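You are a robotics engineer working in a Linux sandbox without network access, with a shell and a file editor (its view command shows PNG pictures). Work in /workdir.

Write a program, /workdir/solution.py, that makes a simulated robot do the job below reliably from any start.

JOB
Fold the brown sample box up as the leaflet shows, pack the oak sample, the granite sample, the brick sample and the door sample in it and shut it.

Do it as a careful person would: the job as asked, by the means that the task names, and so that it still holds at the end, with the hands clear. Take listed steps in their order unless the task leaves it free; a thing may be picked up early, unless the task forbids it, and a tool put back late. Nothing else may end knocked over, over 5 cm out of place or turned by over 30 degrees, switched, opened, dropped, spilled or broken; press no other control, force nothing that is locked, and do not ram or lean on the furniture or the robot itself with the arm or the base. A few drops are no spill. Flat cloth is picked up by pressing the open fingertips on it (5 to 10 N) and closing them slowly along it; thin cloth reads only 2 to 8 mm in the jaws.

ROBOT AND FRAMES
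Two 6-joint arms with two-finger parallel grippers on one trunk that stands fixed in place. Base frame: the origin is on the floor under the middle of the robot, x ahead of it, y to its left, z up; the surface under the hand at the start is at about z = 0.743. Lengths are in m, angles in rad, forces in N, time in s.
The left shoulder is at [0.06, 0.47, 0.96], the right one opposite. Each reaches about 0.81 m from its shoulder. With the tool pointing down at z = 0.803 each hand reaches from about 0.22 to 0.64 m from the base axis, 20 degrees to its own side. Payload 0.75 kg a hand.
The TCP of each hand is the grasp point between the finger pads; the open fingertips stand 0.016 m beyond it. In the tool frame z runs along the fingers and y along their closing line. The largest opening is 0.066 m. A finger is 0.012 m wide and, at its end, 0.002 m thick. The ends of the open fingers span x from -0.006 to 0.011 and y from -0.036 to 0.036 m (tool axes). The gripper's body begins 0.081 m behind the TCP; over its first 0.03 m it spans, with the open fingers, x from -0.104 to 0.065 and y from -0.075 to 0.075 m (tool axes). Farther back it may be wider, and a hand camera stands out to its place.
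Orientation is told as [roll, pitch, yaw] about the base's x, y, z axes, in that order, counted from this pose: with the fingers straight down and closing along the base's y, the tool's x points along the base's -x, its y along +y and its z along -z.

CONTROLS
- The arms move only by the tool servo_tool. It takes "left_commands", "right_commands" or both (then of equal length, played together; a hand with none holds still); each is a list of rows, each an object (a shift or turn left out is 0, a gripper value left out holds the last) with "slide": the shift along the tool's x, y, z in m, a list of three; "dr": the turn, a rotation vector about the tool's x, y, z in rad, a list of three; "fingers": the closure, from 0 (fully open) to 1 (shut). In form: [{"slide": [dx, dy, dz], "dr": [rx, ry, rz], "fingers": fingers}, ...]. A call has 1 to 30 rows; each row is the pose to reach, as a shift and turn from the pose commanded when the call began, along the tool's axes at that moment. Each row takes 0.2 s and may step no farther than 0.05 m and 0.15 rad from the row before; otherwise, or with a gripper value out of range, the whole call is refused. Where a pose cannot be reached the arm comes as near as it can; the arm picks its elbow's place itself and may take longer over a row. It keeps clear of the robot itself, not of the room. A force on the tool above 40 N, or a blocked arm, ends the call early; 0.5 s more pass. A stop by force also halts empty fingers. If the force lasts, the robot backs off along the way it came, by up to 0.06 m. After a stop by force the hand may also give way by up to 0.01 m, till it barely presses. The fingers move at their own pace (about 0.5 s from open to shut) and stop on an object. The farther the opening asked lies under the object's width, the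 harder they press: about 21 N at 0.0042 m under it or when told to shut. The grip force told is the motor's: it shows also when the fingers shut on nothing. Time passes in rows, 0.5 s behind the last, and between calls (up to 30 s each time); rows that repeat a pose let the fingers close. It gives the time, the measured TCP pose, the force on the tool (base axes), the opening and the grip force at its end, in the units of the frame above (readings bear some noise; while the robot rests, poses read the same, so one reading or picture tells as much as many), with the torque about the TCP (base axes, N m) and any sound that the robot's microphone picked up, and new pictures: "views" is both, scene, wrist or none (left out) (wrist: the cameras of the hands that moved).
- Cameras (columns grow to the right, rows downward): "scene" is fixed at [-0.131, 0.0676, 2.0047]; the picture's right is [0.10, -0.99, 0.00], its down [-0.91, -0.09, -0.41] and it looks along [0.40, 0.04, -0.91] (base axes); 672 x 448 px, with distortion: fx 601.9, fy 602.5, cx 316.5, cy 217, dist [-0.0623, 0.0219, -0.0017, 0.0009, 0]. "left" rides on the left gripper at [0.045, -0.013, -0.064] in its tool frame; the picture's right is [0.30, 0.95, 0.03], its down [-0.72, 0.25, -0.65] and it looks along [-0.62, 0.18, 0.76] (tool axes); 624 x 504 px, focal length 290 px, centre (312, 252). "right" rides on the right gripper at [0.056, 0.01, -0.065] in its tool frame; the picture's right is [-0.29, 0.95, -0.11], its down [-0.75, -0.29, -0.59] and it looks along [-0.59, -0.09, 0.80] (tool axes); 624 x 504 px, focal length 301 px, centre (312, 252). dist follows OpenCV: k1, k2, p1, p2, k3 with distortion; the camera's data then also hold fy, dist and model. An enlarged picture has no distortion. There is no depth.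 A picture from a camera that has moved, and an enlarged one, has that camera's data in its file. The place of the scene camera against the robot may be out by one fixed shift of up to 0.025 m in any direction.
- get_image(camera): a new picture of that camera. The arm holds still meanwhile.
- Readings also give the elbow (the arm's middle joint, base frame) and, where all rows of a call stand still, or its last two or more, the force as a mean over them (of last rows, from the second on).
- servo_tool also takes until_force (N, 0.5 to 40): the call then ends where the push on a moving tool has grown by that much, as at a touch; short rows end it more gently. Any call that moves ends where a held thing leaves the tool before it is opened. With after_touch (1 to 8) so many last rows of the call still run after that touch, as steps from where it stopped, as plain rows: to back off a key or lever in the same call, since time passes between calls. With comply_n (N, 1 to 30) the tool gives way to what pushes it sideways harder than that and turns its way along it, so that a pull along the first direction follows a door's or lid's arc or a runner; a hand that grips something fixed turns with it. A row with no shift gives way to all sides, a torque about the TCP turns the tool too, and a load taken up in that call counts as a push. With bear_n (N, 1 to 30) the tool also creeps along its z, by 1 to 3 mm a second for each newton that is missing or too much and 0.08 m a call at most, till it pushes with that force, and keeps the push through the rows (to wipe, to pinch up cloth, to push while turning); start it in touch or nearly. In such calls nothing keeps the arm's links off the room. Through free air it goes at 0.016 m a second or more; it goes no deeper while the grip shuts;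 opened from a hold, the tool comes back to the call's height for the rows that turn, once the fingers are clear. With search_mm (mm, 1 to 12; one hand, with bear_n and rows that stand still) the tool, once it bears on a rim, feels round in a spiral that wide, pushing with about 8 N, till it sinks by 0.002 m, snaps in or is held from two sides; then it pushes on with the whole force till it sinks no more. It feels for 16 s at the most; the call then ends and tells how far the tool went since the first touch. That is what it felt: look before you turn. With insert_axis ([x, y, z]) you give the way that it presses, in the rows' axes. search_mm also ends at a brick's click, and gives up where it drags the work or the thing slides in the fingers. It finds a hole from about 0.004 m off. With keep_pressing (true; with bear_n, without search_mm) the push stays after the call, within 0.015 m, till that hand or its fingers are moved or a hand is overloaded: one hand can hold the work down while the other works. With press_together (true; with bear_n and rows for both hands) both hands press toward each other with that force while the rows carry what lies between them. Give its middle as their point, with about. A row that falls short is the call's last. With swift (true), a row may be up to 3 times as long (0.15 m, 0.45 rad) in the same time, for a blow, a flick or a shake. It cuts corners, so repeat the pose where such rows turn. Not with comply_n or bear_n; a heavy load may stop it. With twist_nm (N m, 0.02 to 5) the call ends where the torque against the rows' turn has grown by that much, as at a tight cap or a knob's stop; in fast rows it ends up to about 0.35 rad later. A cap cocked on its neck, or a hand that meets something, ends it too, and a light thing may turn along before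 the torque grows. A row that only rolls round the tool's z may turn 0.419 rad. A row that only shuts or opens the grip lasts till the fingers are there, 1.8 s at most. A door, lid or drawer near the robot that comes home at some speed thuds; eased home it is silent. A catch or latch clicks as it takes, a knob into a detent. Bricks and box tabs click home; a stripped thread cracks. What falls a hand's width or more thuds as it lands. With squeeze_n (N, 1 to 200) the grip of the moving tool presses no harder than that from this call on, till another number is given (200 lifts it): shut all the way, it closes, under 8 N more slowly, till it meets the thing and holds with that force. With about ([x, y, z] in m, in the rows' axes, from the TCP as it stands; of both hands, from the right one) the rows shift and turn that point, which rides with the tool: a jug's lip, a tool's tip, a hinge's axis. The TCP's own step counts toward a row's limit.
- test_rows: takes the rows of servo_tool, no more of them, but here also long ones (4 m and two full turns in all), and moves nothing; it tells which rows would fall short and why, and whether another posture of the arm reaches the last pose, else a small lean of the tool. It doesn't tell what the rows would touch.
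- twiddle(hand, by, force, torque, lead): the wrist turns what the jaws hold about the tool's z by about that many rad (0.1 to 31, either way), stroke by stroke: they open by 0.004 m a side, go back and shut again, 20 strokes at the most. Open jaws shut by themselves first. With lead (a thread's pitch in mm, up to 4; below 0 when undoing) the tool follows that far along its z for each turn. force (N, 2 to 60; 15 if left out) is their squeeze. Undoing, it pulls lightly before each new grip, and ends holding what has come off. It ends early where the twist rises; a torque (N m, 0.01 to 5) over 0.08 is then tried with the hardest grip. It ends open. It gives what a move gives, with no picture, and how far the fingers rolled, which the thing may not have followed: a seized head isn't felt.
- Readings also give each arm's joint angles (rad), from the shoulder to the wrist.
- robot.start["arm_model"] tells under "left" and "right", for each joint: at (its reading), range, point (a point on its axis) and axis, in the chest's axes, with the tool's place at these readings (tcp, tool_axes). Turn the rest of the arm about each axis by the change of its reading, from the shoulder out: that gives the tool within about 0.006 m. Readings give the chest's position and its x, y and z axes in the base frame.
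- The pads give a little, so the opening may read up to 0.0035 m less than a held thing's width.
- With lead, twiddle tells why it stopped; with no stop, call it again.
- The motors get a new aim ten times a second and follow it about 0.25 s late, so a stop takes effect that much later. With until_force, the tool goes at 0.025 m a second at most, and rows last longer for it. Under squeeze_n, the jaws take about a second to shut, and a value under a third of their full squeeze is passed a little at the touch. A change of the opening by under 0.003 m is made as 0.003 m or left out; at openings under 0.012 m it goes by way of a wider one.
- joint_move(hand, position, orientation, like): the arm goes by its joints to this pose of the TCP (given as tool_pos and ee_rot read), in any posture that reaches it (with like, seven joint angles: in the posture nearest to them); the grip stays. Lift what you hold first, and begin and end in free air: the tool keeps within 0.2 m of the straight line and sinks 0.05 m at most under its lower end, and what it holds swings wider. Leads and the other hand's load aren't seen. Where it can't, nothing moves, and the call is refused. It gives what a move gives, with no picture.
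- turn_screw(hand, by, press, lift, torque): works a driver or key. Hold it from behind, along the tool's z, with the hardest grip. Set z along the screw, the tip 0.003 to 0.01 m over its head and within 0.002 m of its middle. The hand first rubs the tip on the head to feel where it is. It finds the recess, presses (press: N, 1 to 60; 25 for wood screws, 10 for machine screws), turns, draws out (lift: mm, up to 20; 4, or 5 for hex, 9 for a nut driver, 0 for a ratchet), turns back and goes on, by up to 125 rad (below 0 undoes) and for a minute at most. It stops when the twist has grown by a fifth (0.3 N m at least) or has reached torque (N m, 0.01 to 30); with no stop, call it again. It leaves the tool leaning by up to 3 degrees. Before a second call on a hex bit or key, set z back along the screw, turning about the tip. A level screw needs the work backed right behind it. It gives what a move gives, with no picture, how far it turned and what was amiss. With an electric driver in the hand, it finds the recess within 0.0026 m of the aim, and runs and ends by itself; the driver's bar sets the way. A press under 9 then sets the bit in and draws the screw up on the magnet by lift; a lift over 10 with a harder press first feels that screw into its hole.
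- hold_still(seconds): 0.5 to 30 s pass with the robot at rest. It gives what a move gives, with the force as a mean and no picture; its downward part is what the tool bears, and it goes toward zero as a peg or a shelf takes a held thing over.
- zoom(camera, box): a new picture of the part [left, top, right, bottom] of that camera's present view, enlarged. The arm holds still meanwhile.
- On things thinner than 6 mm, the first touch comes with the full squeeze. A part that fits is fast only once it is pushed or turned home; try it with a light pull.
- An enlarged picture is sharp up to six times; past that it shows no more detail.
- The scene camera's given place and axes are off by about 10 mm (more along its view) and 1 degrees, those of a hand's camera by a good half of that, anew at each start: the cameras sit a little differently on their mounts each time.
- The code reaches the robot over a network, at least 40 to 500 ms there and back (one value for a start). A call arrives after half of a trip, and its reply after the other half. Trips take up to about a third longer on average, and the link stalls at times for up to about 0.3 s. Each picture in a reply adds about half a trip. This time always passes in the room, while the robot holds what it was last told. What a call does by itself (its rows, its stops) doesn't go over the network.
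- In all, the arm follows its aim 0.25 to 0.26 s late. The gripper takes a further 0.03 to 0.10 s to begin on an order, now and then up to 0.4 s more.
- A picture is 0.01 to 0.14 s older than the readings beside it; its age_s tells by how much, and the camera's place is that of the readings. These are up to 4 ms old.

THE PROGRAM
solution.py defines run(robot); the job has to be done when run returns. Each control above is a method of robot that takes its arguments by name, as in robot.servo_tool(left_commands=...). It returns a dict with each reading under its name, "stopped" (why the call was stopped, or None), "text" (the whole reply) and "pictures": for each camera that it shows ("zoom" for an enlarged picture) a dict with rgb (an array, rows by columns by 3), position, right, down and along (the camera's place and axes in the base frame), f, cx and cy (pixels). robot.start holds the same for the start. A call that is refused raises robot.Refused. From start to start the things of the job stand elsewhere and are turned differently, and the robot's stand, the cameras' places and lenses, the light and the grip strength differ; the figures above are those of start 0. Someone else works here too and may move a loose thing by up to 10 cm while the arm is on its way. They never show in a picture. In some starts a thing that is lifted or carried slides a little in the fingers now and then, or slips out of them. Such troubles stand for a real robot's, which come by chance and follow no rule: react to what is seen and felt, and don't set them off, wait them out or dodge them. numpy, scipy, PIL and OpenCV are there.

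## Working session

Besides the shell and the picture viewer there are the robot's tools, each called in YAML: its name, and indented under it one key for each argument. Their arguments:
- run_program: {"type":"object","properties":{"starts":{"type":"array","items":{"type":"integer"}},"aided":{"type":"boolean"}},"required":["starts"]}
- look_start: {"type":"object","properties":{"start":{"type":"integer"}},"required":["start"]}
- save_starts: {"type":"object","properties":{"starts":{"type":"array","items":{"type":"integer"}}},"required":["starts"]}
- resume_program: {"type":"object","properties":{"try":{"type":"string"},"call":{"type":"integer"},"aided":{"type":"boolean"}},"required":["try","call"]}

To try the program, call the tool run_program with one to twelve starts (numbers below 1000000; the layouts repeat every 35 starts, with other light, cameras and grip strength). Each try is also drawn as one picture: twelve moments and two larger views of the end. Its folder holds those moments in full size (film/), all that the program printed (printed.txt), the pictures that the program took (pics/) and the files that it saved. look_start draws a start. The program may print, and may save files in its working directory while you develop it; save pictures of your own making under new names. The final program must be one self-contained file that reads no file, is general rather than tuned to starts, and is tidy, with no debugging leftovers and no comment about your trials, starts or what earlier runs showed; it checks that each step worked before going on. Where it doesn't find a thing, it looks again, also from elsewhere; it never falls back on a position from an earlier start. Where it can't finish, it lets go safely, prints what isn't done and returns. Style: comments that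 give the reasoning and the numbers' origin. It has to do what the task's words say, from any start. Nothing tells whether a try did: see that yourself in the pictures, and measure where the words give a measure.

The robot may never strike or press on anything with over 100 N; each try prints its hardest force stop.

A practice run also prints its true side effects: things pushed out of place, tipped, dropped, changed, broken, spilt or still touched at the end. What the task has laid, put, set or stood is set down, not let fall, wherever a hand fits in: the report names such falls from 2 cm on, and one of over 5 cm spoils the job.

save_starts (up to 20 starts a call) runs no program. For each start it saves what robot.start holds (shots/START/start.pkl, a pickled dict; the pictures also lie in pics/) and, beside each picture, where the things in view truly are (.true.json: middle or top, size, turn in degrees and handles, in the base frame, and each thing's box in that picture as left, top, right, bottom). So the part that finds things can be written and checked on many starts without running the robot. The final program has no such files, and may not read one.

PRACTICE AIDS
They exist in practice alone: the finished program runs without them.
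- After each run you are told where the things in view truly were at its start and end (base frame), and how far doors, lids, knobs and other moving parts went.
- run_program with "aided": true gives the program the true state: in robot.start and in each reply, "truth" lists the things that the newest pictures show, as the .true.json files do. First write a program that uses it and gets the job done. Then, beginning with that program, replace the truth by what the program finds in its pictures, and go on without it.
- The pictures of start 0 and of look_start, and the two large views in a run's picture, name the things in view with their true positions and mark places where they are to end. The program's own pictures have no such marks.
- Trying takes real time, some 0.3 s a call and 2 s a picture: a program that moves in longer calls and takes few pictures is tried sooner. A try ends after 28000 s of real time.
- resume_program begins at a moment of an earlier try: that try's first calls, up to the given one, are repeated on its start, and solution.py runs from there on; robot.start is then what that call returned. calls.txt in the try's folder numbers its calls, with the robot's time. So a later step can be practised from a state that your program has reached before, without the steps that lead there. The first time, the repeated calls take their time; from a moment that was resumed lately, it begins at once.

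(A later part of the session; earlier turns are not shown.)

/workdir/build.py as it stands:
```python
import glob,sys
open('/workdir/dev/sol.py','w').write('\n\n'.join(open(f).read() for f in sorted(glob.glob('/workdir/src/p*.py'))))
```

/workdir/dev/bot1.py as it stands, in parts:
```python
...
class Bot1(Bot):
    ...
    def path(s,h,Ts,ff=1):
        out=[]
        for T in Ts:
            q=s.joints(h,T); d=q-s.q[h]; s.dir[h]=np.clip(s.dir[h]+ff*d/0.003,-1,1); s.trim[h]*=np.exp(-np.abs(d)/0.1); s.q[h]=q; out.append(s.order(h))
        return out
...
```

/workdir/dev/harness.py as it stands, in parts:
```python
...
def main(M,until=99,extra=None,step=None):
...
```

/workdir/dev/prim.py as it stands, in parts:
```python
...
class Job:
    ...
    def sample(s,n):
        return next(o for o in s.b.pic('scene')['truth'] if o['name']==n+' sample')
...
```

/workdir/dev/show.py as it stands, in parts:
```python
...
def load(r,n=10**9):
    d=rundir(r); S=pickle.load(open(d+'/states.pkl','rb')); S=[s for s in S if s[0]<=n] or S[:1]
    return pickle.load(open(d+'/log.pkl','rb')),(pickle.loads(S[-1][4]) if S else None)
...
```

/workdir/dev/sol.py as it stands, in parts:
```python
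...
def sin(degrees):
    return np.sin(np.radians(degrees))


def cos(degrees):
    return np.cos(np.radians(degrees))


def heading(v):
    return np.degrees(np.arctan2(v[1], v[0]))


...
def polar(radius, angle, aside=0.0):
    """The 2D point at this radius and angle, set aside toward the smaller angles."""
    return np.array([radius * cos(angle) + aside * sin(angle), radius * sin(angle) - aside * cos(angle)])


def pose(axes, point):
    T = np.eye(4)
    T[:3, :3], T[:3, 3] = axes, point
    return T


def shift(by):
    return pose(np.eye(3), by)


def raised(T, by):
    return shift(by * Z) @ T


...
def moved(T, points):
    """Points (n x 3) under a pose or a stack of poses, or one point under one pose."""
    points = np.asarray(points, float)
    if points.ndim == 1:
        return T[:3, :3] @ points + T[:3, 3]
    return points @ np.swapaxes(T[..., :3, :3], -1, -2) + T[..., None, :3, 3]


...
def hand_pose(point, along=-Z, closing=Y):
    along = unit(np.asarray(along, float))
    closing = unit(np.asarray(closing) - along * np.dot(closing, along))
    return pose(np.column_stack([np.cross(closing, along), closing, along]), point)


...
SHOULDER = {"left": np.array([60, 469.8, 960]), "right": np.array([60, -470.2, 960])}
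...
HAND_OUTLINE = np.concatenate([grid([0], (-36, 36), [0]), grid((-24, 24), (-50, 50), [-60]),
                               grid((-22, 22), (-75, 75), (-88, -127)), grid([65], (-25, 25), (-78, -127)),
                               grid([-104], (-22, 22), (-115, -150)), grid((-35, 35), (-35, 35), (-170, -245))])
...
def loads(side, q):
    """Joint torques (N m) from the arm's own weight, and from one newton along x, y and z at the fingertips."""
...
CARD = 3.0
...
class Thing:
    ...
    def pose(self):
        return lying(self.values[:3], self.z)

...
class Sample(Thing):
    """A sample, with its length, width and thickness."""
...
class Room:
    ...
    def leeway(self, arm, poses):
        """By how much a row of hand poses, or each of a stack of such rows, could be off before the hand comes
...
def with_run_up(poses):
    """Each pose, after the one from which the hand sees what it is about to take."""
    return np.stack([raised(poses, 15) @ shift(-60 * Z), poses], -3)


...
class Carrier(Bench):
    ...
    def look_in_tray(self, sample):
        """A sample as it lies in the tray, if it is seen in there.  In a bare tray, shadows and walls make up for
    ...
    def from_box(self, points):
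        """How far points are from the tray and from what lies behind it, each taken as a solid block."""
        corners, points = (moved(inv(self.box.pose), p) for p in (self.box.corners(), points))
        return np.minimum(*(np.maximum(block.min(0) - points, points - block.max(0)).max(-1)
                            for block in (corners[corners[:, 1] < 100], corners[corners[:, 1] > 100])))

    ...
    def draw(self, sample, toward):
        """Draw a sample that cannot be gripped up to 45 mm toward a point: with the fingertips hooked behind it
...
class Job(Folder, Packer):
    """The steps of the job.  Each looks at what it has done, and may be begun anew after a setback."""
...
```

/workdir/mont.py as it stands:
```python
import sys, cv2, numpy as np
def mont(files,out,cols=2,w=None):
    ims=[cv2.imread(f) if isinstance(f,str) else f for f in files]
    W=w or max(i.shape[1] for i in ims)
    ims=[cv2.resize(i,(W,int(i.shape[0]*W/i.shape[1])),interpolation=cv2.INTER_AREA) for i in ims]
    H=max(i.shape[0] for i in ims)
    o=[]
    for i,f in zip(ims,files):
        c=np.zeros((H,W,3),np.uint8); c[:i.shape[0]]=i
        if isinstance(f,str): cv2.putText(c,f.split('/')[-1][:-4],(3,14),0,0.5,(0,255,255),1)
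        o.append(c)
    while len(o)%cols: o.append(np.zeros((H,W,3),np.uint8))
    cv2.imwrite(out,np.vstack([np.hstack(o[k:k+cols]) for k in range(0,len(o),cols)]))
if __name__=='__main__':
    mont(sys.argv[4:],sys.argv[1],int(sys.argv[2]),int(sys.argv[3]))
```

```bash
cd /workdir && cat src/p2_arm.py; cat src/p3_things.py
```

```text
# ------------------------------------------------------------------------------------------------------------- arms

# Link lengths and joint ranges as robot.start["arm_model"] tells them.  The joints are counted here as waist,
# shoulder, elbow, forearm roll, wrist pitch and wrist roll, all zero with the forearm and the hand level.
SHOULDER = {"left": np.array([60, 469.8, 960]), "right": np.array([60, -470.2, 960])}
UPPER_ARM, FOREARM, HAND = np.array([59.55, 0, 300]), 300.0, 215.74
TIP_BEYOND_TCP, WIDEST = 16.0, 66.0
LOWEST = np.array([-3.054, -1.815, -1.536, -3.054, -1.832, -3.054])
HIGHEST = np.array([3.054, 1.221, 1.536, 3.054, 2.199, 3.054])
HAND_LEVEL = np.array([[0, 0, 1.0], [0, 1, 0], [-1, 0, 0]])
HAND_DOWN = np.diag([-1.0, 1, -1])
# The hand's outline in its own frame: the open fingers, their rail, what stands out to either side, the wrist.
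HAND_OUTLINE = np.concatenate([grid([0], (-36, 36), [0]), grid((-24, 24), (-50, 50), [-60]),
                               grid((-22, 22), (-75, 75), (-88, -127)), grid([65], (-25, 25), (-78, -127)),
                               grid([-104], (-22, 22), (-115, -150)), grid((-35, 35), (-35, 35), (-170, -245))])
# The same as balls, for the gap between the two arms.
BALL = 33.0
HAND_BALLS = np.concatenate([grid([0], [0], range(-245, -30, 30)), grid([0], (-50, -25, 25, 50), [-105]),
                             grid((25, 45), [0], [-100]), grid((-30, -55, -85), [0], [-132])])
# How the soft joints follow, from commands compared with readings: their stiffness (N m/rad), their droop under
# the arm's weight (rad/N m) and the lag that friction leaves (rad, the shoulder's growing with its load).
STIFFNESS = np.array([43, 265, 227, 78, 37, 10.4])
DROOP = np.array([0, 2.1, 2.5, 9, 3, 0]) / 1e3
FRICTION, FRICTION_BY_LOAD = np.array([2, 3.7, 7, 2.5, 3.7, 3]) / 1e3, np.array([0, 1.15, 0, 0, 0, 0]) / 1e3

# One point of a hand's way: its pose, its opening (None: as it is), how hard it is to press down and, if it has
# lifted a large part of the box there, the box's corners.
Way = namedtuple("Way", "pose width press box", defaults=(None, 0.0, None))


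def chain(side, q):
    """The hand's pose, and a point on each joint's axis and that axis."""
    waist = rotation(Z * q[0])
    upper = waist @ rotation(Y * q[1])
    fore = upper @ rotation(Y * q[2]) @ rotation(X * q[3])
    hand = fore @ rotation(Y * q[4]) @ rotation(X * q[5])
    shoulder = SHOULDER[side]
    elbow = shoulder + upper @ UPPER_ARM
    wrist = elbow + FOREARM * fore[:, 0]
    return (pose(hand @ HAND_LEVEL, wrist + HAND * hand[:, 0]),
            np.array([shoulder, shoulder, elbow, wrist, wrist, wrist]),
            np.array([Z, waist[:, 1], waist[:, 1], fore[:, 0], fore[:, 1], hand[:, 0]]))


def posture(side, T):
    """Joint angles for a pose or a stack of poses, elbow up.  Out of reach, the arm comes out stretched."""
    wrist = T[..., :3, 3] - HAND * T[..., :3, 2] - SHOULDER[side]
    upper, kink = norm(UPPER_ARM), np.arctan2(UPPER_ARM[0], UPPER_ARM[2])
    far = np.clip(norm(wrist, axis=-1), 50, upper + FOREARM - 1)
    waist = np.arctan2(wrist[..., 1], wrist[..., 0])
    shoulder = (np.arctan2(norm(wrist[..., :2], axis=-1), wrist[..., 2]) - kink
                - np.arccos((upper ** 2 + far ** 2 - FOREARM ** 2) / (2 * upper * far)))
    elbow = np.pi / 2 + kink - np.arccos((upper ** 2 + FOREARM ** 2 - far ** 2) / (2 * upper * FOREARM))
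    fore = Rotation.from_euler("ZY", np.stack([waist, shoulder + elbow], -1).reshape(-1, 2)).inv().as_matrix()
    M = fore.reshape(waist.shape + (3, 3)) @ T[..., :3, :3] @ HAND_LEVEL.T
    return np.stack([waist, shoulder, elbow, np.arctan2(M[..., 1, 0], -M[..., 2, 0]),
                     np.arccos(np.clip(M[..., 0, 0], -1, 1)), np.arctan2(M[..., 0, 1], M[..., 0, 2])], -1)


def loads(side, q):
    """Joint torques (N m) from the arm's own weight, and from one newton along x, y and z at the fingertips."""
    T, points, axes = chain(side, q)

    def per_newton(at, last_joint):
        return np.cross(axes, at - points) * (np.arange(6) <= last_joint)[:, None] / 1e3

    # Weights (N) and their places, estimated from the size of the links.
    weights = [(7.75, points[1] + 0.7 * (points[2] - points[1]), 1),
               (7.16, points[2] + 0.62 * (points[3] - points[2]), 2),
               (1.13, points[3] + 47 * T[:3, 2], 4), (8.34, points[3] + 110 * T[:3, 2] - 12 * T[:3, 0], 5)]
    return sum(w * per_newton(at, joint) @ -Z for w, at, joint in weights), per_newton(T[:3, 3], 5)


def camera_pose(picture):
    axes = np.column_stack([picture["right"], picture["down"], picture["along"]])
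    return pose(Rotation.from_matrix(axes).as_matrix(), 1e3 * np.array(picture["position"]))


class Arm:
    """One arm, moved in true poses: what the readings miss and what the soft joints lose is made up for."""

    # The error of the readings is told by each joint's offset (rad) and bend under load (rad/N m), and by the
    # camera's shift and turn on its mount.  These are their likely sizes, from the robot's description.
    ERROR_SIZE = np.r_[[0.03, 0.03, 0.03, 0.08, 0.05, 0.05], [0.003] * 6, [5.0] * 3, [0.01] * 3]

    def __init__(self, robot, side):
        self.robot, self.side, self.reply = robot, side, robot.start
        self.error = np.zeros(18)
        self.mount = inv(self.read()) @ camera_pose(robot.start["pictures"][side])
        self.clicks, self.squeeze = 0, 200
        self.card_colour = self.table_colour = None
        self.restart()

    def restart(self):
        """Go on from where the arm is.  Rows count from the commanded pose, which can only be estimated."""
        self.q = posture(self.side, self.read())
        # Which way each joint last went, and what the readings have shown to be wanting in angle and in force.
        self.drift, self.trim, self.surplus = np.zeros(6), np.zeros(6), np.zeros(3)
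        self.command, self.command_known = self.order(), False

    def reading(self, name):
        return np.array(self.reply[f"{self.side}_{name}"])

    def read(self):
        axes = Rotation.from_euler("xyz", self.reading("ee_rot")).as_matrix() @ HAND_DOWN
        return pose(axes, 1e3 * self.reading("tool_pos")) @ shift(TIP_BEYOND_TCP * Z)

    def opening(self):
        return 1e3 * float(self.reading("opening"))

    def true(self, q):
        return chain(self.side, q + self.error[:6] + self.error[6:12] * loads(self.side, q)[0])[0]

    def joints(self, T):
        q = posture(self.side, T) - self.error[:6]
        return np.clip(q - self.error[6:12] * loads(self.side, q)[0], LOWEST + 0.03, HIGHEST - 0.03)

    def at(self):
        return self.true(posture(self.side, self.read()))

    def aim(self):
        return self.true(self.q)

    def camera(self, q):
        return self.true(q) @ self.mount @ nudge(self.error[12:])

    def friction(self):
        return FRICTION + FRICTION_BY_LOAD * abs(loads(self.side, self.q)[0])

    def order(self, press=0.0):
        """The pose of the TCP to command so that the joints come to rest at self.q and the hand presses down."""
        weight, lever = loads(self.side, self.q)
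        give = lever @ (self.surplus * min(press / 10, 1) - press * Z) / STIFFNESS
        q = self.q - DROOP * weight + self.friction() * self.drift + self.trim + give
        return chain(self.side, q)[0] @ shift(-TIP_BEYOND_TCP * Z)

    def follow(self, ways, pace=25.0, planted=False, holding=False, **options):
        """Move through the ways, pace mm a row at most.  A planted hand stands still on the table, where
        an allowance for friction would only add to its force."""
        rows, last, here = [], self.command, self.aim()
        for way in ways:
            for T in straight(here, way.pose, pace, 5.5):
                q = self.joints(T)
                # Friction swings round within about 3 mrad; a trim holds only near where it was found.
                self.drift = np.zeros(6) if planted else np.clip(self.drift + (q - self.q) / 0.003, -1, 1)
                self.trim *= 0 if planted else np.exp(-abs(q - self.q) / 0.1)
                self.q = q
                rows += [(C, way.width) for C in straight(last, self.order(way.press), pace + 4, 8)]
                last = rows[-1][0]
            here = way.pose
        self.play(rows, holding, **options)

    def play(self, rows, holding=False, **options):
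        while rows:
            batch, back = [], inv(self.command)
            for C, width in rows[:30]:
                D = back @ C
                batch.append({"slide": (D[:3, 3] / 1e3).tolist(),
                              "dr": Rotation.from_matrix(D[:3, :3]).as_rotvec().tolist()})
                if width is not None:
                    batch[-1]["fingers"] = float(np.clip(1 - width / WIDEST, 0, 1))
            self.reply = self.robot.servo_tool(**{self.side + "_commands": batch}, squeeze_n=self.squeeze,
                                               **options)
            self.clicks += "".join(re.findall(r"heard:.*", self.reply["text"])).count("click")
            stopped = self.reply["stopped"] or "short by" in self.reply["text"] and "a pose was out of reach"
            if not stopped:
                self.command, rows = rows[len(batch) - 1][0], rows[30:]
                continue
            planned = self.q, self.drift, self.trim, self.surplus
            self.restart()
            if holding or "held thing left" not in stopped:
                raise Setback(stopped)
            # Card that slides out of the fingers is part of several folds: go on from that row.
            self.q, self.drift, self.trim, self.surplus = planned
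            rows = rows[min(int(re.search(r"row (\d+)", stopped)[1]), len(rows) - 1):]
            rows[:1] = [(C, rows[0][1]) for C in straight(self.command, rows[0][0], 30, 8)]

    def move(self, T, width=None, press=0.0, **options):
        self.follow([Way(T, width, press)], **options)

    def bear(self, ways, least, most, per_call=2, **options):
        """Follow the ways in short calls, and keep the pressing force within bounds.  Left alone it is up to
        10 N off; sideways, up to 5 N of the reading is the joints' friction."""
        for k in range(0, len(ways), per_call):
            self.follow(ways[k:k + per_call], **options)
            force = self.reading("ft_force")
            excess = force - np.clip(force, (-5, -5, least), (5, 5, most))
            self.surplus = np.clip(self.surplus + (0.5, 0.5, 0.8) * excess, -14, 14)

    def keep_height(self, ways, press):
        """Follow the ways in short calls, pressing as hard as it takes to keep the fingertips down on them."""
        for k in range(0, len(ways), 4):
            self.follow([way._replace(press=press) for way in ways[k:k + 4]])
            press = np.clip(press + 1.2 * (self.at() - self.aim())[2, 3], 0, 25)  # The arm gives 1 mm to 1.2 N.

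    def rise(self, by, **options):
        self.move(raised(self.aim(), by), **options)

    def let_go(self, width, back):
        """Open the fingers and draw them back along themselves."""
        self.follow([Way(self.aim(), width)] * 3 + [Way(self.aim() @ shift(-back * Z))], pace=12)

    def fingers(self, width):
        self.play([(self.command, width)] * 3)

    def settle(self, within=1.5, holding=False):
        """Take out what friction has left between the aim and the readings."""
        for _ in range(7):
            if norm(self.at()[:3, 3] - self.aim()[:3, 3]) < within:
                break
            lead = self.friction() * self.drift + self.trim + self.q - posture(self.side, self.read())
            self.drift = np.clip(lead / self.friction(), -1, 1)
            self.trim = np.clip(lead - self.friction() * self.drift, -0.02, 0.02)
            self.play([(self.order(), None)] * 2, holding)

    def travel(self, T, height, width=None, holding=False):
        """Go up till the whole hand is above this height, across, and down to T."""
        A, B = (raised(P, max(0, height - moved(P, HAND_OUTLINE)[:, 2].min())) for P in (self.aim(), T))
        if not self.command_known:
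            # A move by the joints names its pose outright, so the commanded pose is known from then on.
            self.move(A)
            self.reply = self.robot.joint_move(
                hand=self.side, position=(self.command[:3, 3] / 1e3).tolist(),
                orientation=Rotation.from_matrix(self.command[:3, :3] @ HAND_DOWN).as_euler("xyz").tolist())
            self.command_known = True
        # The hand turns as evenly moving joints would turn it, which keeps the wrist within its ranges.
        qa, qb = self.joints(A), self.joints(B)
        n = int(max(abs(qb - qa).sum() / 0.2, norm(B[:3, 3] - A[:3, 3]) / 24)) + 2
        across = [pose(self.true(q)[:3, :3], p)
                  for q, p in zip(np.linspace(qa, qb, n), np.linspace(A[:3, 3], B[:3, 3], n))]
        self.surplus = np.zeros(3)
        # After a fast move the arm needs two more rows to catch up.
        self.follow([Way(A)] + [Way(P, width) for P in across[1:] + [T] * 3], holding=holding)
# ----------------------------------------------------------------------------------------------------------- things

CARD = 3.0
# A crease keeps this share of the angle to which it was bent, if it is held there: it creeps for some 10 s.
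KEEPS, CREEP_TIME = 0.6, 10
Panel = namedtuple("Panel", "parent crease width pieces")


def die_cut():
    """The blank as measured in enlarged pictures.  Its frame lies under the middle of the bottom, with y toward
    the lid and x toward the side that is farther from the robot.  A crease's frame has x across the panel and z
    out of its inner face; a panel is made of convex pieces, each given by the corners of both its faces."""
    panels = {}

    def add(name, parent, at, outward, width, *pieces):
        solids = [np.array([(x, y, z) for x, y in piece for z in (0, CARD)], float) for piece in pieces]
        panels[name] = Panel(parent, lying([*at, heading(outward)], CARD / 2), width, solids)

    def mirrored(half, m=-1):
        return [(m * x, y) for x, y in half]

    def whole(*half):
        return list(half) + mirrored(half)

    tab = [(36, -196), (38, -199), (69, -199), (71, -196)]
    # The box lies on its bottom or on its back wall and lid, so both hinge on the crease between them.
    add("bottom", None, (0, 81.5), -Y, 163, whole((96.5, -81.5), (96.5, 81.5)))
    add("front wall", "bottom", (0, -81.5), -Y, 55, whole((96.5, -81.5), (98.3, -87), (98.3, -136.5)))
    add("wall top", "front wall", (0, -136.5), -Y, 7, whole((94, -136.5), (94, -143.5)))
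    add("inner wall", "wall top", (0, -143.5), -Y, 52.5, whole((94, -143.5), (91, -196)), tab, mirrored(tab))
    add("back wall", None, (0, 81.5), Y, 55.1, whole((96.5, 81.5), (97, 136.6)))
    add("lid", "back wall", (0, 136.6), Y, 152, whole((92, 136.6), (92, 288.5)))
    add("tuck", "lid", (0, 288.5), Y, 45.9, whole((87.5, 288.5), (76, 334.4)))
    for side, m in (("far", 1), ("near", -1)):
        add(f"{side} side", "bottom", (m * 96.5, 0), m * X, 55.5,
            mirrored([(96.5, -78.3), (152, -78.3), (152, 78.3), (96.5, 78.3)], m))
        add(f"{side} front ear", f"{side} side", (m * 125, -78.3), -Y, 59.9,
            mirrored([(100, -78.3), (100, -138.2), (140, -138.2), (150, -118.2), (150, -78.3)], m))
        add(f"{side} back ear", f"{side} side", (m * 125, 78.3), Y, 58.5,
            mirrored([(100, 78.3), (100, 136.8), (140, 136.8), (150, 116.8), (150, 78.3)], m))
        add(f"{side} wing", "lid", (m * 91.5, 228), m * X, 47.9,
            mirrored([(91.5, 142), (102, 143.6), (111.4, 149.9), (120.4, 160), (130.1, 174.5), (139.4, 192.8),
                      (139.4, 262.8), (91.5, 281.2)], m))
    return panels


PANELS = die_cut()
CREASES = list(PANELS)
# The leaflet on its stand, measured in the scene pictures: half its width, and how far its top edge lies behind
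# and above its foot.
LEAFLET_HALF, LEAFLET_BACK, LEAFLET_UP = 205.0, 150.0, 255.0


class Thing:
    """Something on the table.  Its values are x, y and yaw, then whatever else its shape depends on."""

    def __init__(self, values, z):
        self.values, self.z = np.array(values, float), z

    @property
    def pose(self):
        return lying(self.values[:3], self.z)

    def changed(self, values):
        return type(self)(values, self.z)

    def corners(self):
        return moved(self.pose, np.concatenate(self.solids()))


class Box(Thing):
    """The box, with the angle of each crease; box[name] is that angle."""

    def __getitem__(self, name):
        return self.values[3 + CREASES.index(name)]

    def __setitem__(self, name, angle):
        self.values[3 + CREASES.index(name)] = angle

    def folded(self, angles):
        other = self.changed(self.values)
        for name, angle in angles.items():
            other[name] = angle
        return other

    def frames(self):
        frames = {None: np.eye(4)}
        for (name, panel), angle in zip(PANELS.items(), self.values[3:]):
            frames[name] = frames[panel.parent] @ turn(panel.crease[:3, 1], -angle, panel.crease[:3, 3])
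        return frames

    def crease(self, name):
        """The frame of a panel's crease, as it lies on the panel's parent."""
        return self.pose @ self.frames()[PANELS[name].parent] @ PANELS[name].crease

    def solids(self):
        return [moved(F, piece) for name, F in self.frames().items() if name for piece in PANELS[name].pieces]

    def part(self, name):
        """One panel as a thing by itself."""
        return SimpleNamespace(pose=self.pose, solids=lambda: [moved(self.frames()[name], PANELS[name].pieces[0])])


class Sample(Thing):
    """A sample, with its length, width and thickness."""

    USUAL = (68.0, 45.0, 20.5)

    def solids(self):
        return [grid((-0.5, 0.5), (-0.5, 0.5), (0, 1)) * self.values[3:]]


class Leaflet(Thing):
    """The leaflet; its frame lies in the middle of its foot, with x pointing under it."""

    def solids(self):
        return [np.array([(x, y, z) for x, z in ((0, 0), (LEAFLET_BACK, LEAFLET_UP))
                          for y in (-LEAFLET_HALF, LEAFLET_HALF)])]
```

```bash
cd /workdir && cmp solution.py tmp/sol_107.py && echo "solution.py is the validated one"; cat > dev/d.py <<'E'
from show import *
import sol
class R:
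    class Refused(Exception): pass
harness.P=R()
def opts(j,sample,toward):
    at=sample.pose[:3,3]; far=min(norm((toward-at)[:2]),45); out=[]
    for arm,swing,lean,flip,aside in product((j.left,j.right),range(0,360,30),(0,20,35,45),(1,-1),range(-60,61,30)):
        outward=np.r_[polar(1,heading(at-SHOULDER[arm.side])+swing),0]; way=np.r_[polar(1,heading(toward-at)+aside),0]
        start=hand_pose(at+sample.values[5]*Z,outward*sin(lean)-Z*cos(lean),flip*np.cross(Z,outward))
        ends=np.array([raised(start,22),start,shift(far*way)@start]); poses=with_run_up(ends)
        a=j.room.leeway(arm,poses).min(); b=(j.from_box(moved(poses,HAND_OUTLINE[2:])).min()-8)
        out.append((min(a,b),a,b,arm.side,swing,lean,flip,aside))
    return sorted(out)[::-1][:2]
for r in ['112_start208']+sorted(x.split('/')[-1] for x in glob.glob('runs/106*')):
    S=pickle.load(open(f'runs/{r}/states.pkl','rb'))
    s=S[-1] if r[:3]=='112' else [s for s in S if s[3]==20][0]
    j=pickle.loads(s[4])
    for x in (-37,37):
        P_=j.box.pose@shift((x,-47,CARD)); sm=Sample(np.r_[P_[:2,3],j.box.values[2],70,44,20.5],P_[2,3])
        print(r,j.box.values[:3].round(),j.box['back wall'].round(),j.box['lid'].round(),len(j.room.samples),[tuple(round(float(v)) if not isinstance(v,str) else v for v in o) for o in opts(j,sm,moved(j.box.pose,(x,-28,3)))])
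E
./py dev/d.py
```

```text
solution.py is the validated one
112_start208 [435. 178.   7.] 36.0 45.0 0 [(-17, 2, -17, 'right', 0, 45, 1, 30), (-17, 2, -17, 'right', 0, 45, 1, 0)]
112_start208 [435. 178.   7.] 36.0 45.0 0 [(-31, -31, -25, 'right', 60, 35, 1, -60), (-31, -31, -26, 'right', 90, 35, 1, -30)]
106_start194 [358. 250. -31.] 33.0 -0.0 0 [(14, 43, 14, 'left', 180, 0, -1, 30), (14, 43, 14, 'left', 180, 0, -1, 0)]
106_start194 [358. 250. -31.] 33.0 -0.0 0 [(14, 85, 14, 'left', 330, 0, 1, -30), (14, 85, 14, 'left', 330, 0, 1, -60)]
106_start310 [498. 220.  -8.] 33.0 0.0 0 [(17, 66, 17, 'left', 330, 0, 1, 60), (17, 66, 17, 'left', 330, 0, 1, 30)]
106_start310 [498. 220.  -8.] 33.0 0.0 0 [(17, 32, 17, 'left', 330, 0, 1, 60), (17, 32, 17, 'left', 330, 0, 1, 30)]
106_start311 [471. 257.  18.] 32.0 0.0 0 [(17, 70, 17, 'left', 330, 0, 1, 60), (17, 70, 17, 'left', 330, 0, 1, 30)]
106_start311 [471. 257.  18.] 32.0 0.0 0 [(17, 48, 17, 'left', 330, 0, 1, 60), (17, 48, 17, 'left', 330, 0, 1, 30)]
106_start312 [396. 262. -49.] 34.0 0.0 0 [(17, 74, 17, 'left', 210, 0, -1, 0), (17, 74, 17, 'left', 210, 0, -1, -30)]
106_start312 [396. 262. -49.] 34.0 0.0 0 [(17, 92, 17, 'left', 330, 0, 1, 60), (17, 92, 17, 'left', 330, 0, 1, 30)]
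106_start313 [379. 259. -41.] 33.0 0.0 0 [(17, 60, 17, 'left', 180, 0, -1, 30), (17, 60, 17, 'left', 180, 0, -1, 0)]
106_start313 [379. 259. -41.] 33.0 0.0 0 [(17, 94, 17, 'left', 330, 0, 1, 0), (17, 94, 17, 'left', 300, 0, 1, 0)]
106_start314 [454. 207.   1.] 32.0 -0.0 0 [(17, 74, 17, 'left', 330, 0, 1, 60), (17, 74, 17, 'left', 330, 0, 1, 30)]
106_start314 [454. 207.   1.] 32.0 -0.0 0 [(17, 48, 17, 'left', 330, 0, 1, 60), (17, 48, 17, 'left', 330, 0, 1, 30)]
106_start315 [440. 221.   9.] 31.0 0.0 0 [(17, 77, 17, 'left', 330, 0, 1, 60), (17, 77, 17, 'left', 330, 0, 1, 30)]
106_start315 [440. 221.   9.] 31.0 0.0 0 [(17, 55, 17, 'left', 330, 0, 1, 60), (17, 55, 17, 'left', 330, 0, 1, 30)]
106_start316 [482. 216.   0.] 32.0 -0.0 0 [(17, 61, 17, 'left', 330, 0, 1, 60), (17, 61, 17, 'left', 330, 0, 1, 30)]
106_start316 [482. 216.   0.] 32.0 -0.0 0 [(17, 32, 17, 'left', 330, 0, 1, 60), (17, 32, 17, 'left', 330, 0, 1, 30)]
106_start317 [333. 235. -24.] 34.0 -0.0 0 [(14, 38, 14, 'left', 240, 0, 1, 60), (14, 38, 14, 'left', 240, 0, 1, 30)]
106_start317 [333. 235. -24.] 34.0 -0.0 0 [(14, 89, 14, 'left', 180, 0, -1, 0), (14, 89, 14, 'left', 180, 0, -1, -30)]
106_start318 [424. 213.  -8.] 33.0 0.0 0 [(17, 87, 17, 'left', 330, 0, 1, 60), (17, 87, 17, 'left', 330, 0, 1, 30)]
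106_start318 [424. 213.  -8.] 33.0 0.0 0 [(17, 61, 17, 'left', 240, 0, 1, 60), (17, 61, 17, 'left', 240, 0, 1, 30)]
106_start319 [474. 215.   7.] 31.0 -0.0 0 [(15, 63, 15, 'left', 330, 0, 1, 60), (15, 63, 15, 'left', 330, 0, 1, 30)]
106_start319 [474. 215.   7.] 31.0 -0.0 0 [(15, 37, 15, 'left', 330, 0, 1, 60), (15, 37, 15, 'left', 330, 0, 1, 30)]
106_start320 [381. 296.   1.] 32.0 -0.0 0 [(17, 78, 17, 'left', 270, 0, -1, -60), (17, 78, 17, 'left', 240, 0, -1, -60)]
106_start320 [381. 296.   1.] 32.0 -0.0 0 [(17, 88, 17, 'left', 240, 0, 1, 60), (17, 88, 17, 'left', 240, 0, 1, 30)]
```

```bash
cd /workdir && grep -l "lid does not stay shut\|tuck has landed" runs/*/printed.txt runs/*/log.txt 2>/dev/null | tail -30; echo; for f in $(grep -l "lid does not stay shut\|tuck has landed" runs/0[7-9]*/log.txt runs/1*/log.txt 2>/dev/null | grep -v 208); do echo == $f; sed -n '/ shut $/,$p' $f | grep -v choose | cut -c1-130 | head -24; done 2>/dev/null | head -120
```

```text
runs/107_start208/printed.txt
runs/111_start208/printed.txt
runs/112_start208/printed.txt
runs/073_start11/log.txt
runs/074_start14/log.txt
runs/075_start15/log.txt
runs/077_start14/log.txt
runs/077_start15/log.txt
runs/077_start5/log.txt
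runs/078_start42/log.txt
runs/078_start49/log.txt
runs/079_start47/log.txt
runs/111_start208/log.txt
runs/112_start208/log.txt

== runs/073_start11/log.txt
904 2348s  shut 
904 2348s   close_lid 
904 2348s    slide_to [380. 260.  16.]
917 2394s    look 381 261 15.9 (d-2,6,1 t0) fw=90/90 wt=90/82 iw=90/97 bw=35/35 lf=61/60 rs=91/90 ls=88/89 rfe=98/90 lfe=86/90 rbe
920 2410s    steady [371. 510. 903.] 66.0 0.0 None [366. 488. 831.] 66 0 [[496.3 209.1 731.7]
 [496.3 209.1 734.7 [366. 488. 831.] 66 0 [[496.3 209.1 731.7]
 [496.3 209.1 734.7 [368. 482. 841.] 66.0 0.0 [[496.3 209.1 731.7]
 [496.3 209.1 734.7 [370. 474. 850.] 66.0 0.0 [[496.3 209.1 731.7]
 [496.3 209.1 734.7 [373. 466. 859.] 66.0 0.0 [[496.3 209.1 731.7]
 [496.3 209.1 734.7 [375. 458. 867.] 66.0 0.0 [[496.3 209.1 731.7]
 [496.3 209.1 734.7 [378. 449. 874.] 66.0 0.0 [[496.3 209.1 731.7]
 [496.3 209.1 734.7 [380. 439. 881.] 66.0 0.0 [[496.3 209.1 731.7]
 [496.3 209.1 734.7 [383. 429. 887.] 66.0 0.0 [[496.3 209.1 731.7]
 [496.3 209.1 734.7 [386. 419. 892.] 66.0 0.0 [[496.3 209.1 731.7]
 [496.3 209.1 734.7 [389. 408. 897.] 66.0 0.0 [[496.3 209.1 731.7]
 [496.3 209.1 734.7 [392. 397. 901.] 66.0 0.0 [[496.3 209.1 731.7]
 [496.3 209.1 734.7 [394. 390. 903.] 66.0 0.1 [[496.3 209.1 731.7]
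 [496.3 209.1 734.7 [396. 383. 904.] 66.0 0.2 [[496.3 209.1 731.7]
 [496.3 209.1 734.7 [398. 376. 906.] 66.0 0.3 [[496.3 209.1 731.7]
 [496.3 209.1 734.7 [400. 368. 907.] 66.0 0.4 [[496.3 209.1 731.7]
 [496.3 209.1 734.7 [403. 361. 908.] 66.0 0.5 [[496.3 209.1 731.7]
 [496.3 209.1 734.7 [405. 354. 908.] 66.0 0.6 [[496.3 209.1 731.7]
 [496.3 209.1 734.7 [407. 347. 908.] 66.0 0.7 [[496.3 209.1 731.7]
 [496.3 209.1 734.7 [409. 339. 908.] 66.0 0.8 [[496.3 209.1 731.7]
== runs/074_start14/log.txt
844 2074s  shut 
844 2074s   close_lid 
847 2089s    steady [504. 452. 916.] 66.0 0.0 None [502. 432. 844.] 66 0 [[508.  123.3 746.9]
 [508.  123.3 749.9 [502. 432. 844.] 66 0 [[508.  123.3 746.9]
 [508.  123.3 749.9 [501. 425. 854.] 66.0 0.0 [[508.  123.3 746.9]
 [508.  123.3 749.9 [500. 418. 864.] 66.0 0.0 [[508.  123.3 746.9]
 [508.  123.3 749.9 [498. 410. 872.] 66.0 0.0 [[508.  123.3 746.9]
 [508.  123.3 749.9 [497. 401. 881.] 66.0 0.0 [[508.  123.3 746.9]
 [508.  123.3 749.9 [496. 391. 889.] 66.0 0.0 [[508.  123.3 746.9]
 [508.  123.3 749.9 [495. 381. 896.] 66.0 0.0 [[508.  123.3 746.9]
 [508.  123.3 749.9 [493. 371. 902.] 66.0 0.0 [[508.  123.3 746.9]
 [508.  123.3 749.9 [492. 360. 907.] 66.0 0.0 [[508.  123.3 746.9]
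 [508.  123.3 749.9 [490. 349. 912.] 66.0 0.0 [[508.  123.3 746.9]
 [508.  123.3 749.9 [488. 337. 916.] 66.0 0.0 [[508.  123.3 746.9]
 [508.  123.3 749.9 [487. 330. 918.] 66.0 0.1 [[508.  123.3 746.9]
 [508.  123.3 749.9 [486. 323. 920.] 66.0 0.2 [[508.  123.3 746.9]
 [508.  123.3 749.9 [485. 315. 921.] 66.0 0.3 [[508.  123.3 746.9]
 [508.  123.3 749.9 [484. 308. 922.] 66.0 0.4 [[508.  123.3 746.9]
 [508.  123.3 749.9 [483. 300. 923.] 66.0 0.5 [[508.  123.3 746.9]
 [508.  123.3 749.9 [482. 293. 923.] 66.0 0.6 [[508.  123.3 746.9]
 [508.  123.3 749.9 [481. 285. 923.] 66.0 0.7 [[508.  123.3 746.9]
 [508.  123.3 749.9 [480. 278. 923.] 66.0 0.8 [[508.  123.3 746.9]
 [508.  123.3 749.9 [479. 270. 922.] 66.0 0.9 [[508.  123.3 746.9]
 [508.  123.3 749.9 [478. 263. 921.] 66.0 1.0 [[508.  123.3 746.9]
== runs/075_start15/log.txt
841 2056s  shut 
841 2056s   close_lid 
841 2056s    slide_to [440. 240. -16.]
852 2086s    look 443 241 -16.3 (d7,-0,-0 t0) n396 0.93 F8
879 2147s    SETBACK in close_lid the tuck has landed on the front wall
879 2147s  let_go 
880 2149s   STOP stopped in row 6 (left hand): the held thing left the tool; the commanded pose is now the measured one
883 2155s  ! right hand out of reach, approached as far as the arm can: row 3 (row 3: the arm would meet the other arm; short by 0
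883 2155s  let_go 
893 2182s  look 442 241 -15.3 (d5,1,-0 t0) wt=88/93 iw=100/86 bw=88/86 l=77/79 lf=99/93 lfe=87/90 rbe=92/89 lbe=95/89 n438 0.94 F2
893 2182s  shut 
896 2192s  FAILED [('run', 95), ('attempt', 1791), ('shut', 1760), ('lid_gap', 1756)] IndexError('index 600 is out of bounds for a
896 2192s  real 1750s cpu 200s
== runs/077_start14/log.txt
839 2042s  shut 
839 2042s   close_lid 
839 2042s    slide_to [440. 260. -16.]
853 2080s    look 443 257 -18.0 (d-9,-1,0 t0) rbe=84/87 n465 0.93 F6
877 2138s    SETBACK in close_lid the tuck has landed on the front wall
877 2138s  let_go 
889 2174s  look 444 259 -18.7 (d-9,0,0 t0) bw=40/40 l=45/42 lf=60/64 rbe=87/88 lbe=91/89 rlw=94/101 llw=98/99 n471 0.85 F13
889 2174s  shut 
889 2174s   close_lid 
908 2233s    STOP stopped in row 10 (left hand): the held thing left the tool; the commanded pose is now the measured one
930 2294s   look 448 264 -20.7 (d-14,0,0 t0) bw=87/88 l=92/95 lf=91/85 rs=87/91 ls=95/91 rbe=84/90 n712 0.91 F22
931 2301s  DONE 448 264 -20.7 (d-14,0,0 t0)
931 2301s  real 2018s cpu 192s
== runs/077_start15/log.txt
1026 2463s  shut 
1026 2463s   close_lid 
1026 2463s    slide_to [425. 260.   8.]
1039 2502s    look 426 256 7.0 (d6,-3,0 t0) fw=92/90 bw=32/35 n520 0.87 F8
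1062 2562s    SETBACK in close_lid the tuck has landed on the front wall
1062 2562s  let_go 
1074 2598s  look 428 262 6.6 (d6,-0,-0 t0) fw=90/90 bw=39/40 l=40/41 lf=60/64 rfe=82/90 rbe=92/88 lbe=93/88 rlw=98/101 n584 0.88 F
1074 2598s  shut 
1074 2598s   close_lid 
1111 2721s   look 447 244 -2.0 (d6,-3,0 t0) fw=93/90 wt=88/94 iw=100/85 bw=86/87 l=89/88 lf=88/91 rs=93/91 ls=91/91 rfe=87/90 n715
1111 2721s   SETBACK in shut the lid does not stay shut
1111 2721s  let_go 
1118 2737s  look 446 244 -1.9 (d5,-3,0 t0) lfe=89/90 n755 0.96 F8
1118 2737s  shut 
1118 2737s   close_lid 
1118 2737s    slide_to [380. 180. -16.]
1132 2779s    look 382 189 -16.4 (d5,0,-0 t0) fw=89/90 bw=88/88 rfe=90/90 n633 0.93 F30
1135 2802s    in_place 0.66
1176 2901s   look 384 189 -16.2 (d7,-0,-0 t0) l=92/93 lf=89/87 ls=87/91 n679 0.91 F16
1177 2919s  DONE 384 189 -16.2 (d7,-0,-0 t0)
1177 2919s  real 2527s cpu 293s
== runs/077_start5/log.txt
883 2270s  shut 
883 2270s   close_lid 
883 2270s    slide_to [380. 300.  16.]
896 2305s    look 383 302 15.0 (d5,-5,-1 t0) n445 0.88 F5
934 2416s   look 383 301 14.9 (d5,-7,-1 t0) fw=92/90 bw=85/88 l=86/94 lf=65/85 ls=90/90 lfe=88/90 lbe=95/90 n572 0.88 F16
934 2416s   SETBACK in shut the lid does not stay shut
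934 2416s  let_go 
941 2444s  look 383 303 14.9 (d5,-5,-1 t0) l=82/94 lf=75/85 n568 0.84 F5
941 2444s  shut 
941 2444s   close_lid 
975 2546s   look 384 302 14.7 (d5,-6,-0 t0) l=84/94 lf=77/86 n590 0.89 F18
975 2546s   SETBACK in shut the lid does not stay shut
975 2546s  let_go 
982 2565s  look 384 301 14.7 (d5,-7,-0 t0) l=92/94 lf=70/86 rfe=84/90 n583 0.94 F6
982 2565s  shut 
983 2570s  DONE 384 301 14.7 (d5,-7,-0 t0)
983 2570s  real 2229s cpu 200s
== runs/078_start42/log.txt
860 2213s  shut 
```

```bash
cd /workdir && grep -h "shut the lid" runs/08*/printed.txt runs/09*/printed.txt runs/10*/printed.txt 2>/dev/null | cut -c1-150 | sort | uniq -c; grep -l "shut the lid" runs/08*/printed.txt runs/09*/printed.txt runs/10*/printed.txt; grep -h lid_gap runs/09*/log.txt runs/10[0-6]*/log.txt | awk '{print $NF}' | sort -n | uniq -c; sed -n '/^def lid_rise/,/^def /p' src/p5_finding.py; sed -n '/^def find_in_tray/,/^def /p' src/p5_finding.py
```

```text
      1 Gave up, because a sample is no longer where it was.  Not done: pack sample 2 of 4, pack sample 3 of 4, pack sample 4 of 4, shut the lid, take the han
      2 Gave up, because a sample was not found.  Not done: pack sample 4 of 4, shut the lid, take the hands away.
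      1 Gave up, because stopped in row 10 (left hand): the force on the tool passed its limit at 44 N (the readings are from after the stop); the commanded p
      2 Gave up, because the box does not look as it should.  Not done: fold the near side, fold the far front ear, fold the near front ear, raise the front w
      1 Gave up, because the fingers have not got hold of the card.  Not done: fold the far side, fold the near side, fold the far front ear, fold the near fr
      1 Gave up, because the fingers have not got hold of the card.  Not done: lock the inner wall, fold the far back ear, fold the near back ear, fold the ba
      1 Gave up, because there is no room for this step.  Not done: pack sample 2 of 4, pack sample 3 of 4, pack sample 4 of 4, shut the lid, take the hands a
      1 Setback while trying to shut the lid: stopped in row 10 (left hand): the force on the tool passed its limit at 44 N (the readings are from after the s
      1 Setback while trying to shut the lid: stopped in row 10 (left hand): the force on the tool passed its limit at 47 N (the readings are from after the s
      1 Setback while trying to shut the lid: stopped in row 3 (left hand): the force on the tool passed its limit at 44 N (the readings are from after the st
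      2 Setback while trying to shut the lid: the lid does not stay shut.
      1 Setback while trying to shut the lid: the tuck has landed on the front wall.
runs/080_start30/printed.txt
runs/084_start123/printed.txt
runs/084_start133/printed.txt
runs/088_start152/printed.txt
runs/088_start158/printed.txt
runs/088_start160/printed.txt
runs/096_start192/printed.txt
runs/096_start198/printed.txt
runs/107_start208/printed.txt
      5 -3
     19 -2
      2 -1
def lid_rise(views, box):
    """By how many degrees a nearly shut lid rises toward the front.  That hardly shows in the outline, so it is
    the angle at which the print on the lid agrees best between two views, a shift of up to 8 mm aside."""
    def print_in(view, points):
        shade = np.log(view.value(view.rgb[..., 0], points))
        clear = cv2.erode(view.value(view.clear, points), np.ones((9, 9)))
        return clear * np.clip(cv2.GaussianBlur(shade, (0, 0), 1) - cv2.GaussianBlur(shade, (0, 0), 3), -0.1, 0.1)

    def agreement(rise):
        points = moved(box.pose @ box.folded({"back wall": 89, "lid": 91 - rise}).frames()["lid"], on_lid)
        first, second = (print_in(view, points) for view in views[-2:])
        return cv2.matchTemplate(first, second[8:-8, 8:-8], cv2.TM_CCORR_NORMED).max()

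    on_lid = grid(range(-85, 85), range(142, 282), [0]).reshape(170, 140, 3)
    return max(range(-8, 36), key=agreement)


def find_leaflet(views, z):
def find_in_tray(views, box, sample):
    """The sample at the place in the tray where the rim of its top shows best, and the share of the rim that shows.
    Colour is no guide in the tray's deep shadows, but across a rim the light changes by 30 % or more."""
    rim = np.r_[grid((-1, 1), np.linspace(-0.8, 0.8, 5), [0]), grid(np.linspace(-0.85, 0.85, 7), (-1, 1), [0])]
    places = grid(range(-72, 73, 4), range(-52, 53, 4), range(0, 180, 9))
    for margin, keep in ((4, 60), (2.5, 10), (1.5, 1)):
        T = box.pose @ lying(places, CARD + sample.values[5])
        inside, outside = (moved(T, rim * sample.values[3:] / 2 + d * np.trunc(rim)) for d in (-margin, margin))
        share = 0
        for view in views:
            change = norm(np.log(view.value(view.rgb, inside) / view.value(view.rgb, outside)), axis=-1)
            share += (np.clip(change / 0.2 - 0.6, 0, 1) * view.value(view.clear, inside)).mean(1) / len(views)
        best = places[np.argsort(-share)[:keep]]
        places = (best[:, None] + margin / 2.5 * grid((-1, 0, 1), (-1, 0, 1), (-2, 0, 2))).reshape(-1, 3)
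    at = moved(box.pose, (*best[0, :2], CARD))
    return Sample(np.r_[at[:2], box.values[2] + best[0, 2], sample.values[3:]], at[2]), share.max()
```

```bash
cd /workdir && python3 build.py && cat > tmp/stub_spoil.py <<'E'
import sys; sys.path.insert(0,'/workdir/dev')
import sol, harness
from sol import *
run=harness.main(sol)
recheck=Job.recheck_front_row
def spoil(j):
    if not j.__dict__.get('spoilt'):
        j.spoilt=1
        p=[p for p in j.packed if p.slot.row<0][harness.P.n%2]
        s=j.look_in_tray(p.sample) or p.sample
        harness.P.say('SPOIL')
        j.draw(s,s.pose[:3,3]-35*j.box.pose[:3,1])
    recheck(j)
Job.recheck_front_row=spoil
E
cp tmp/stub_spoil.py solution.py; python3 -c "import solution"; cat dev/tray.py
```

```text
from show import *
import pickle,glob,sys
for f in sorted(sum((glob.glob(f'runs/{r}_*/log.pkl') for r in sys.argv[1:]),[])):
    L=pickle.load(open(f,'rb')); H={}; B=None
    for e in L:
        T={o['name']:o for o in e.get('truth') or []}
        B=T.get('brown sample box')
        if not B: continue
        P=inv(lying([B['centre'][0]*1e3,B['centre'][1]*1e3,B['yaw']],B['centre'][2]*1e3))
        for n,o in T.items():
            if n.endswith('sample') and 'goal' not in n:
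                c=moved(P,np.array(o['centre'])*1e3); a=(o['yaw']-B['yaw']+90)%180-90
                if abs(c[0])<80 and abs(c[1])<70 and c[2]<20: H.setdefault(n[:4],[]).append((e['n'],c[0],c[1],a,*(np.array(o['size'])*1e3)))
    out=[]
    for n,h in sorted(H.items(),key=lambda x:x[1][0][0]):
        a,b=h[0],h[-1]; ey=abs(b[2])+b[5]/2*cos(b[3])+b[4]/2*abs(sin(b[3])); ex=abs(b[1])+b[4]/2*cos(b[3])+b[5]/2*abs(sin(b[3]))
        out.append('%s in%.0f d%.0f/%.0f° e%+.0f,%.0f'%(n[0],abs(a[2])-a[5]/2,abs(b[2])-abs(a[2]),abs(b[3]-a[3]),np.sign(b[2])*ey,ex))
    print(f[14:17],' | '.join(out))
```

```bash
cd /workdir && cat solution.py && ls runs | tail -3
```

```text
import sys; sys.path.insert(0,'/workdir/dev')
import sol, harness
from sol import *
run=harness.main(sol)
recheck=Job.recheck_front_row
def spoil(j):
    if not j.__dict__.get('spoilt'):
        j.spoilt=1
        p=[p for p in j.packed if p.slot.row<0][harness.P.n%2]
        s=j.look_in_tray(p.sample) or p.sample
        harness.P.say('SPOIL')
        j.draw(s,s.pose[:3,3]-35*j.box.pose[:3,1])
    recheck(j)
Job.recheck_front_row=spoil
110_start208
111_start208
112_start208
```

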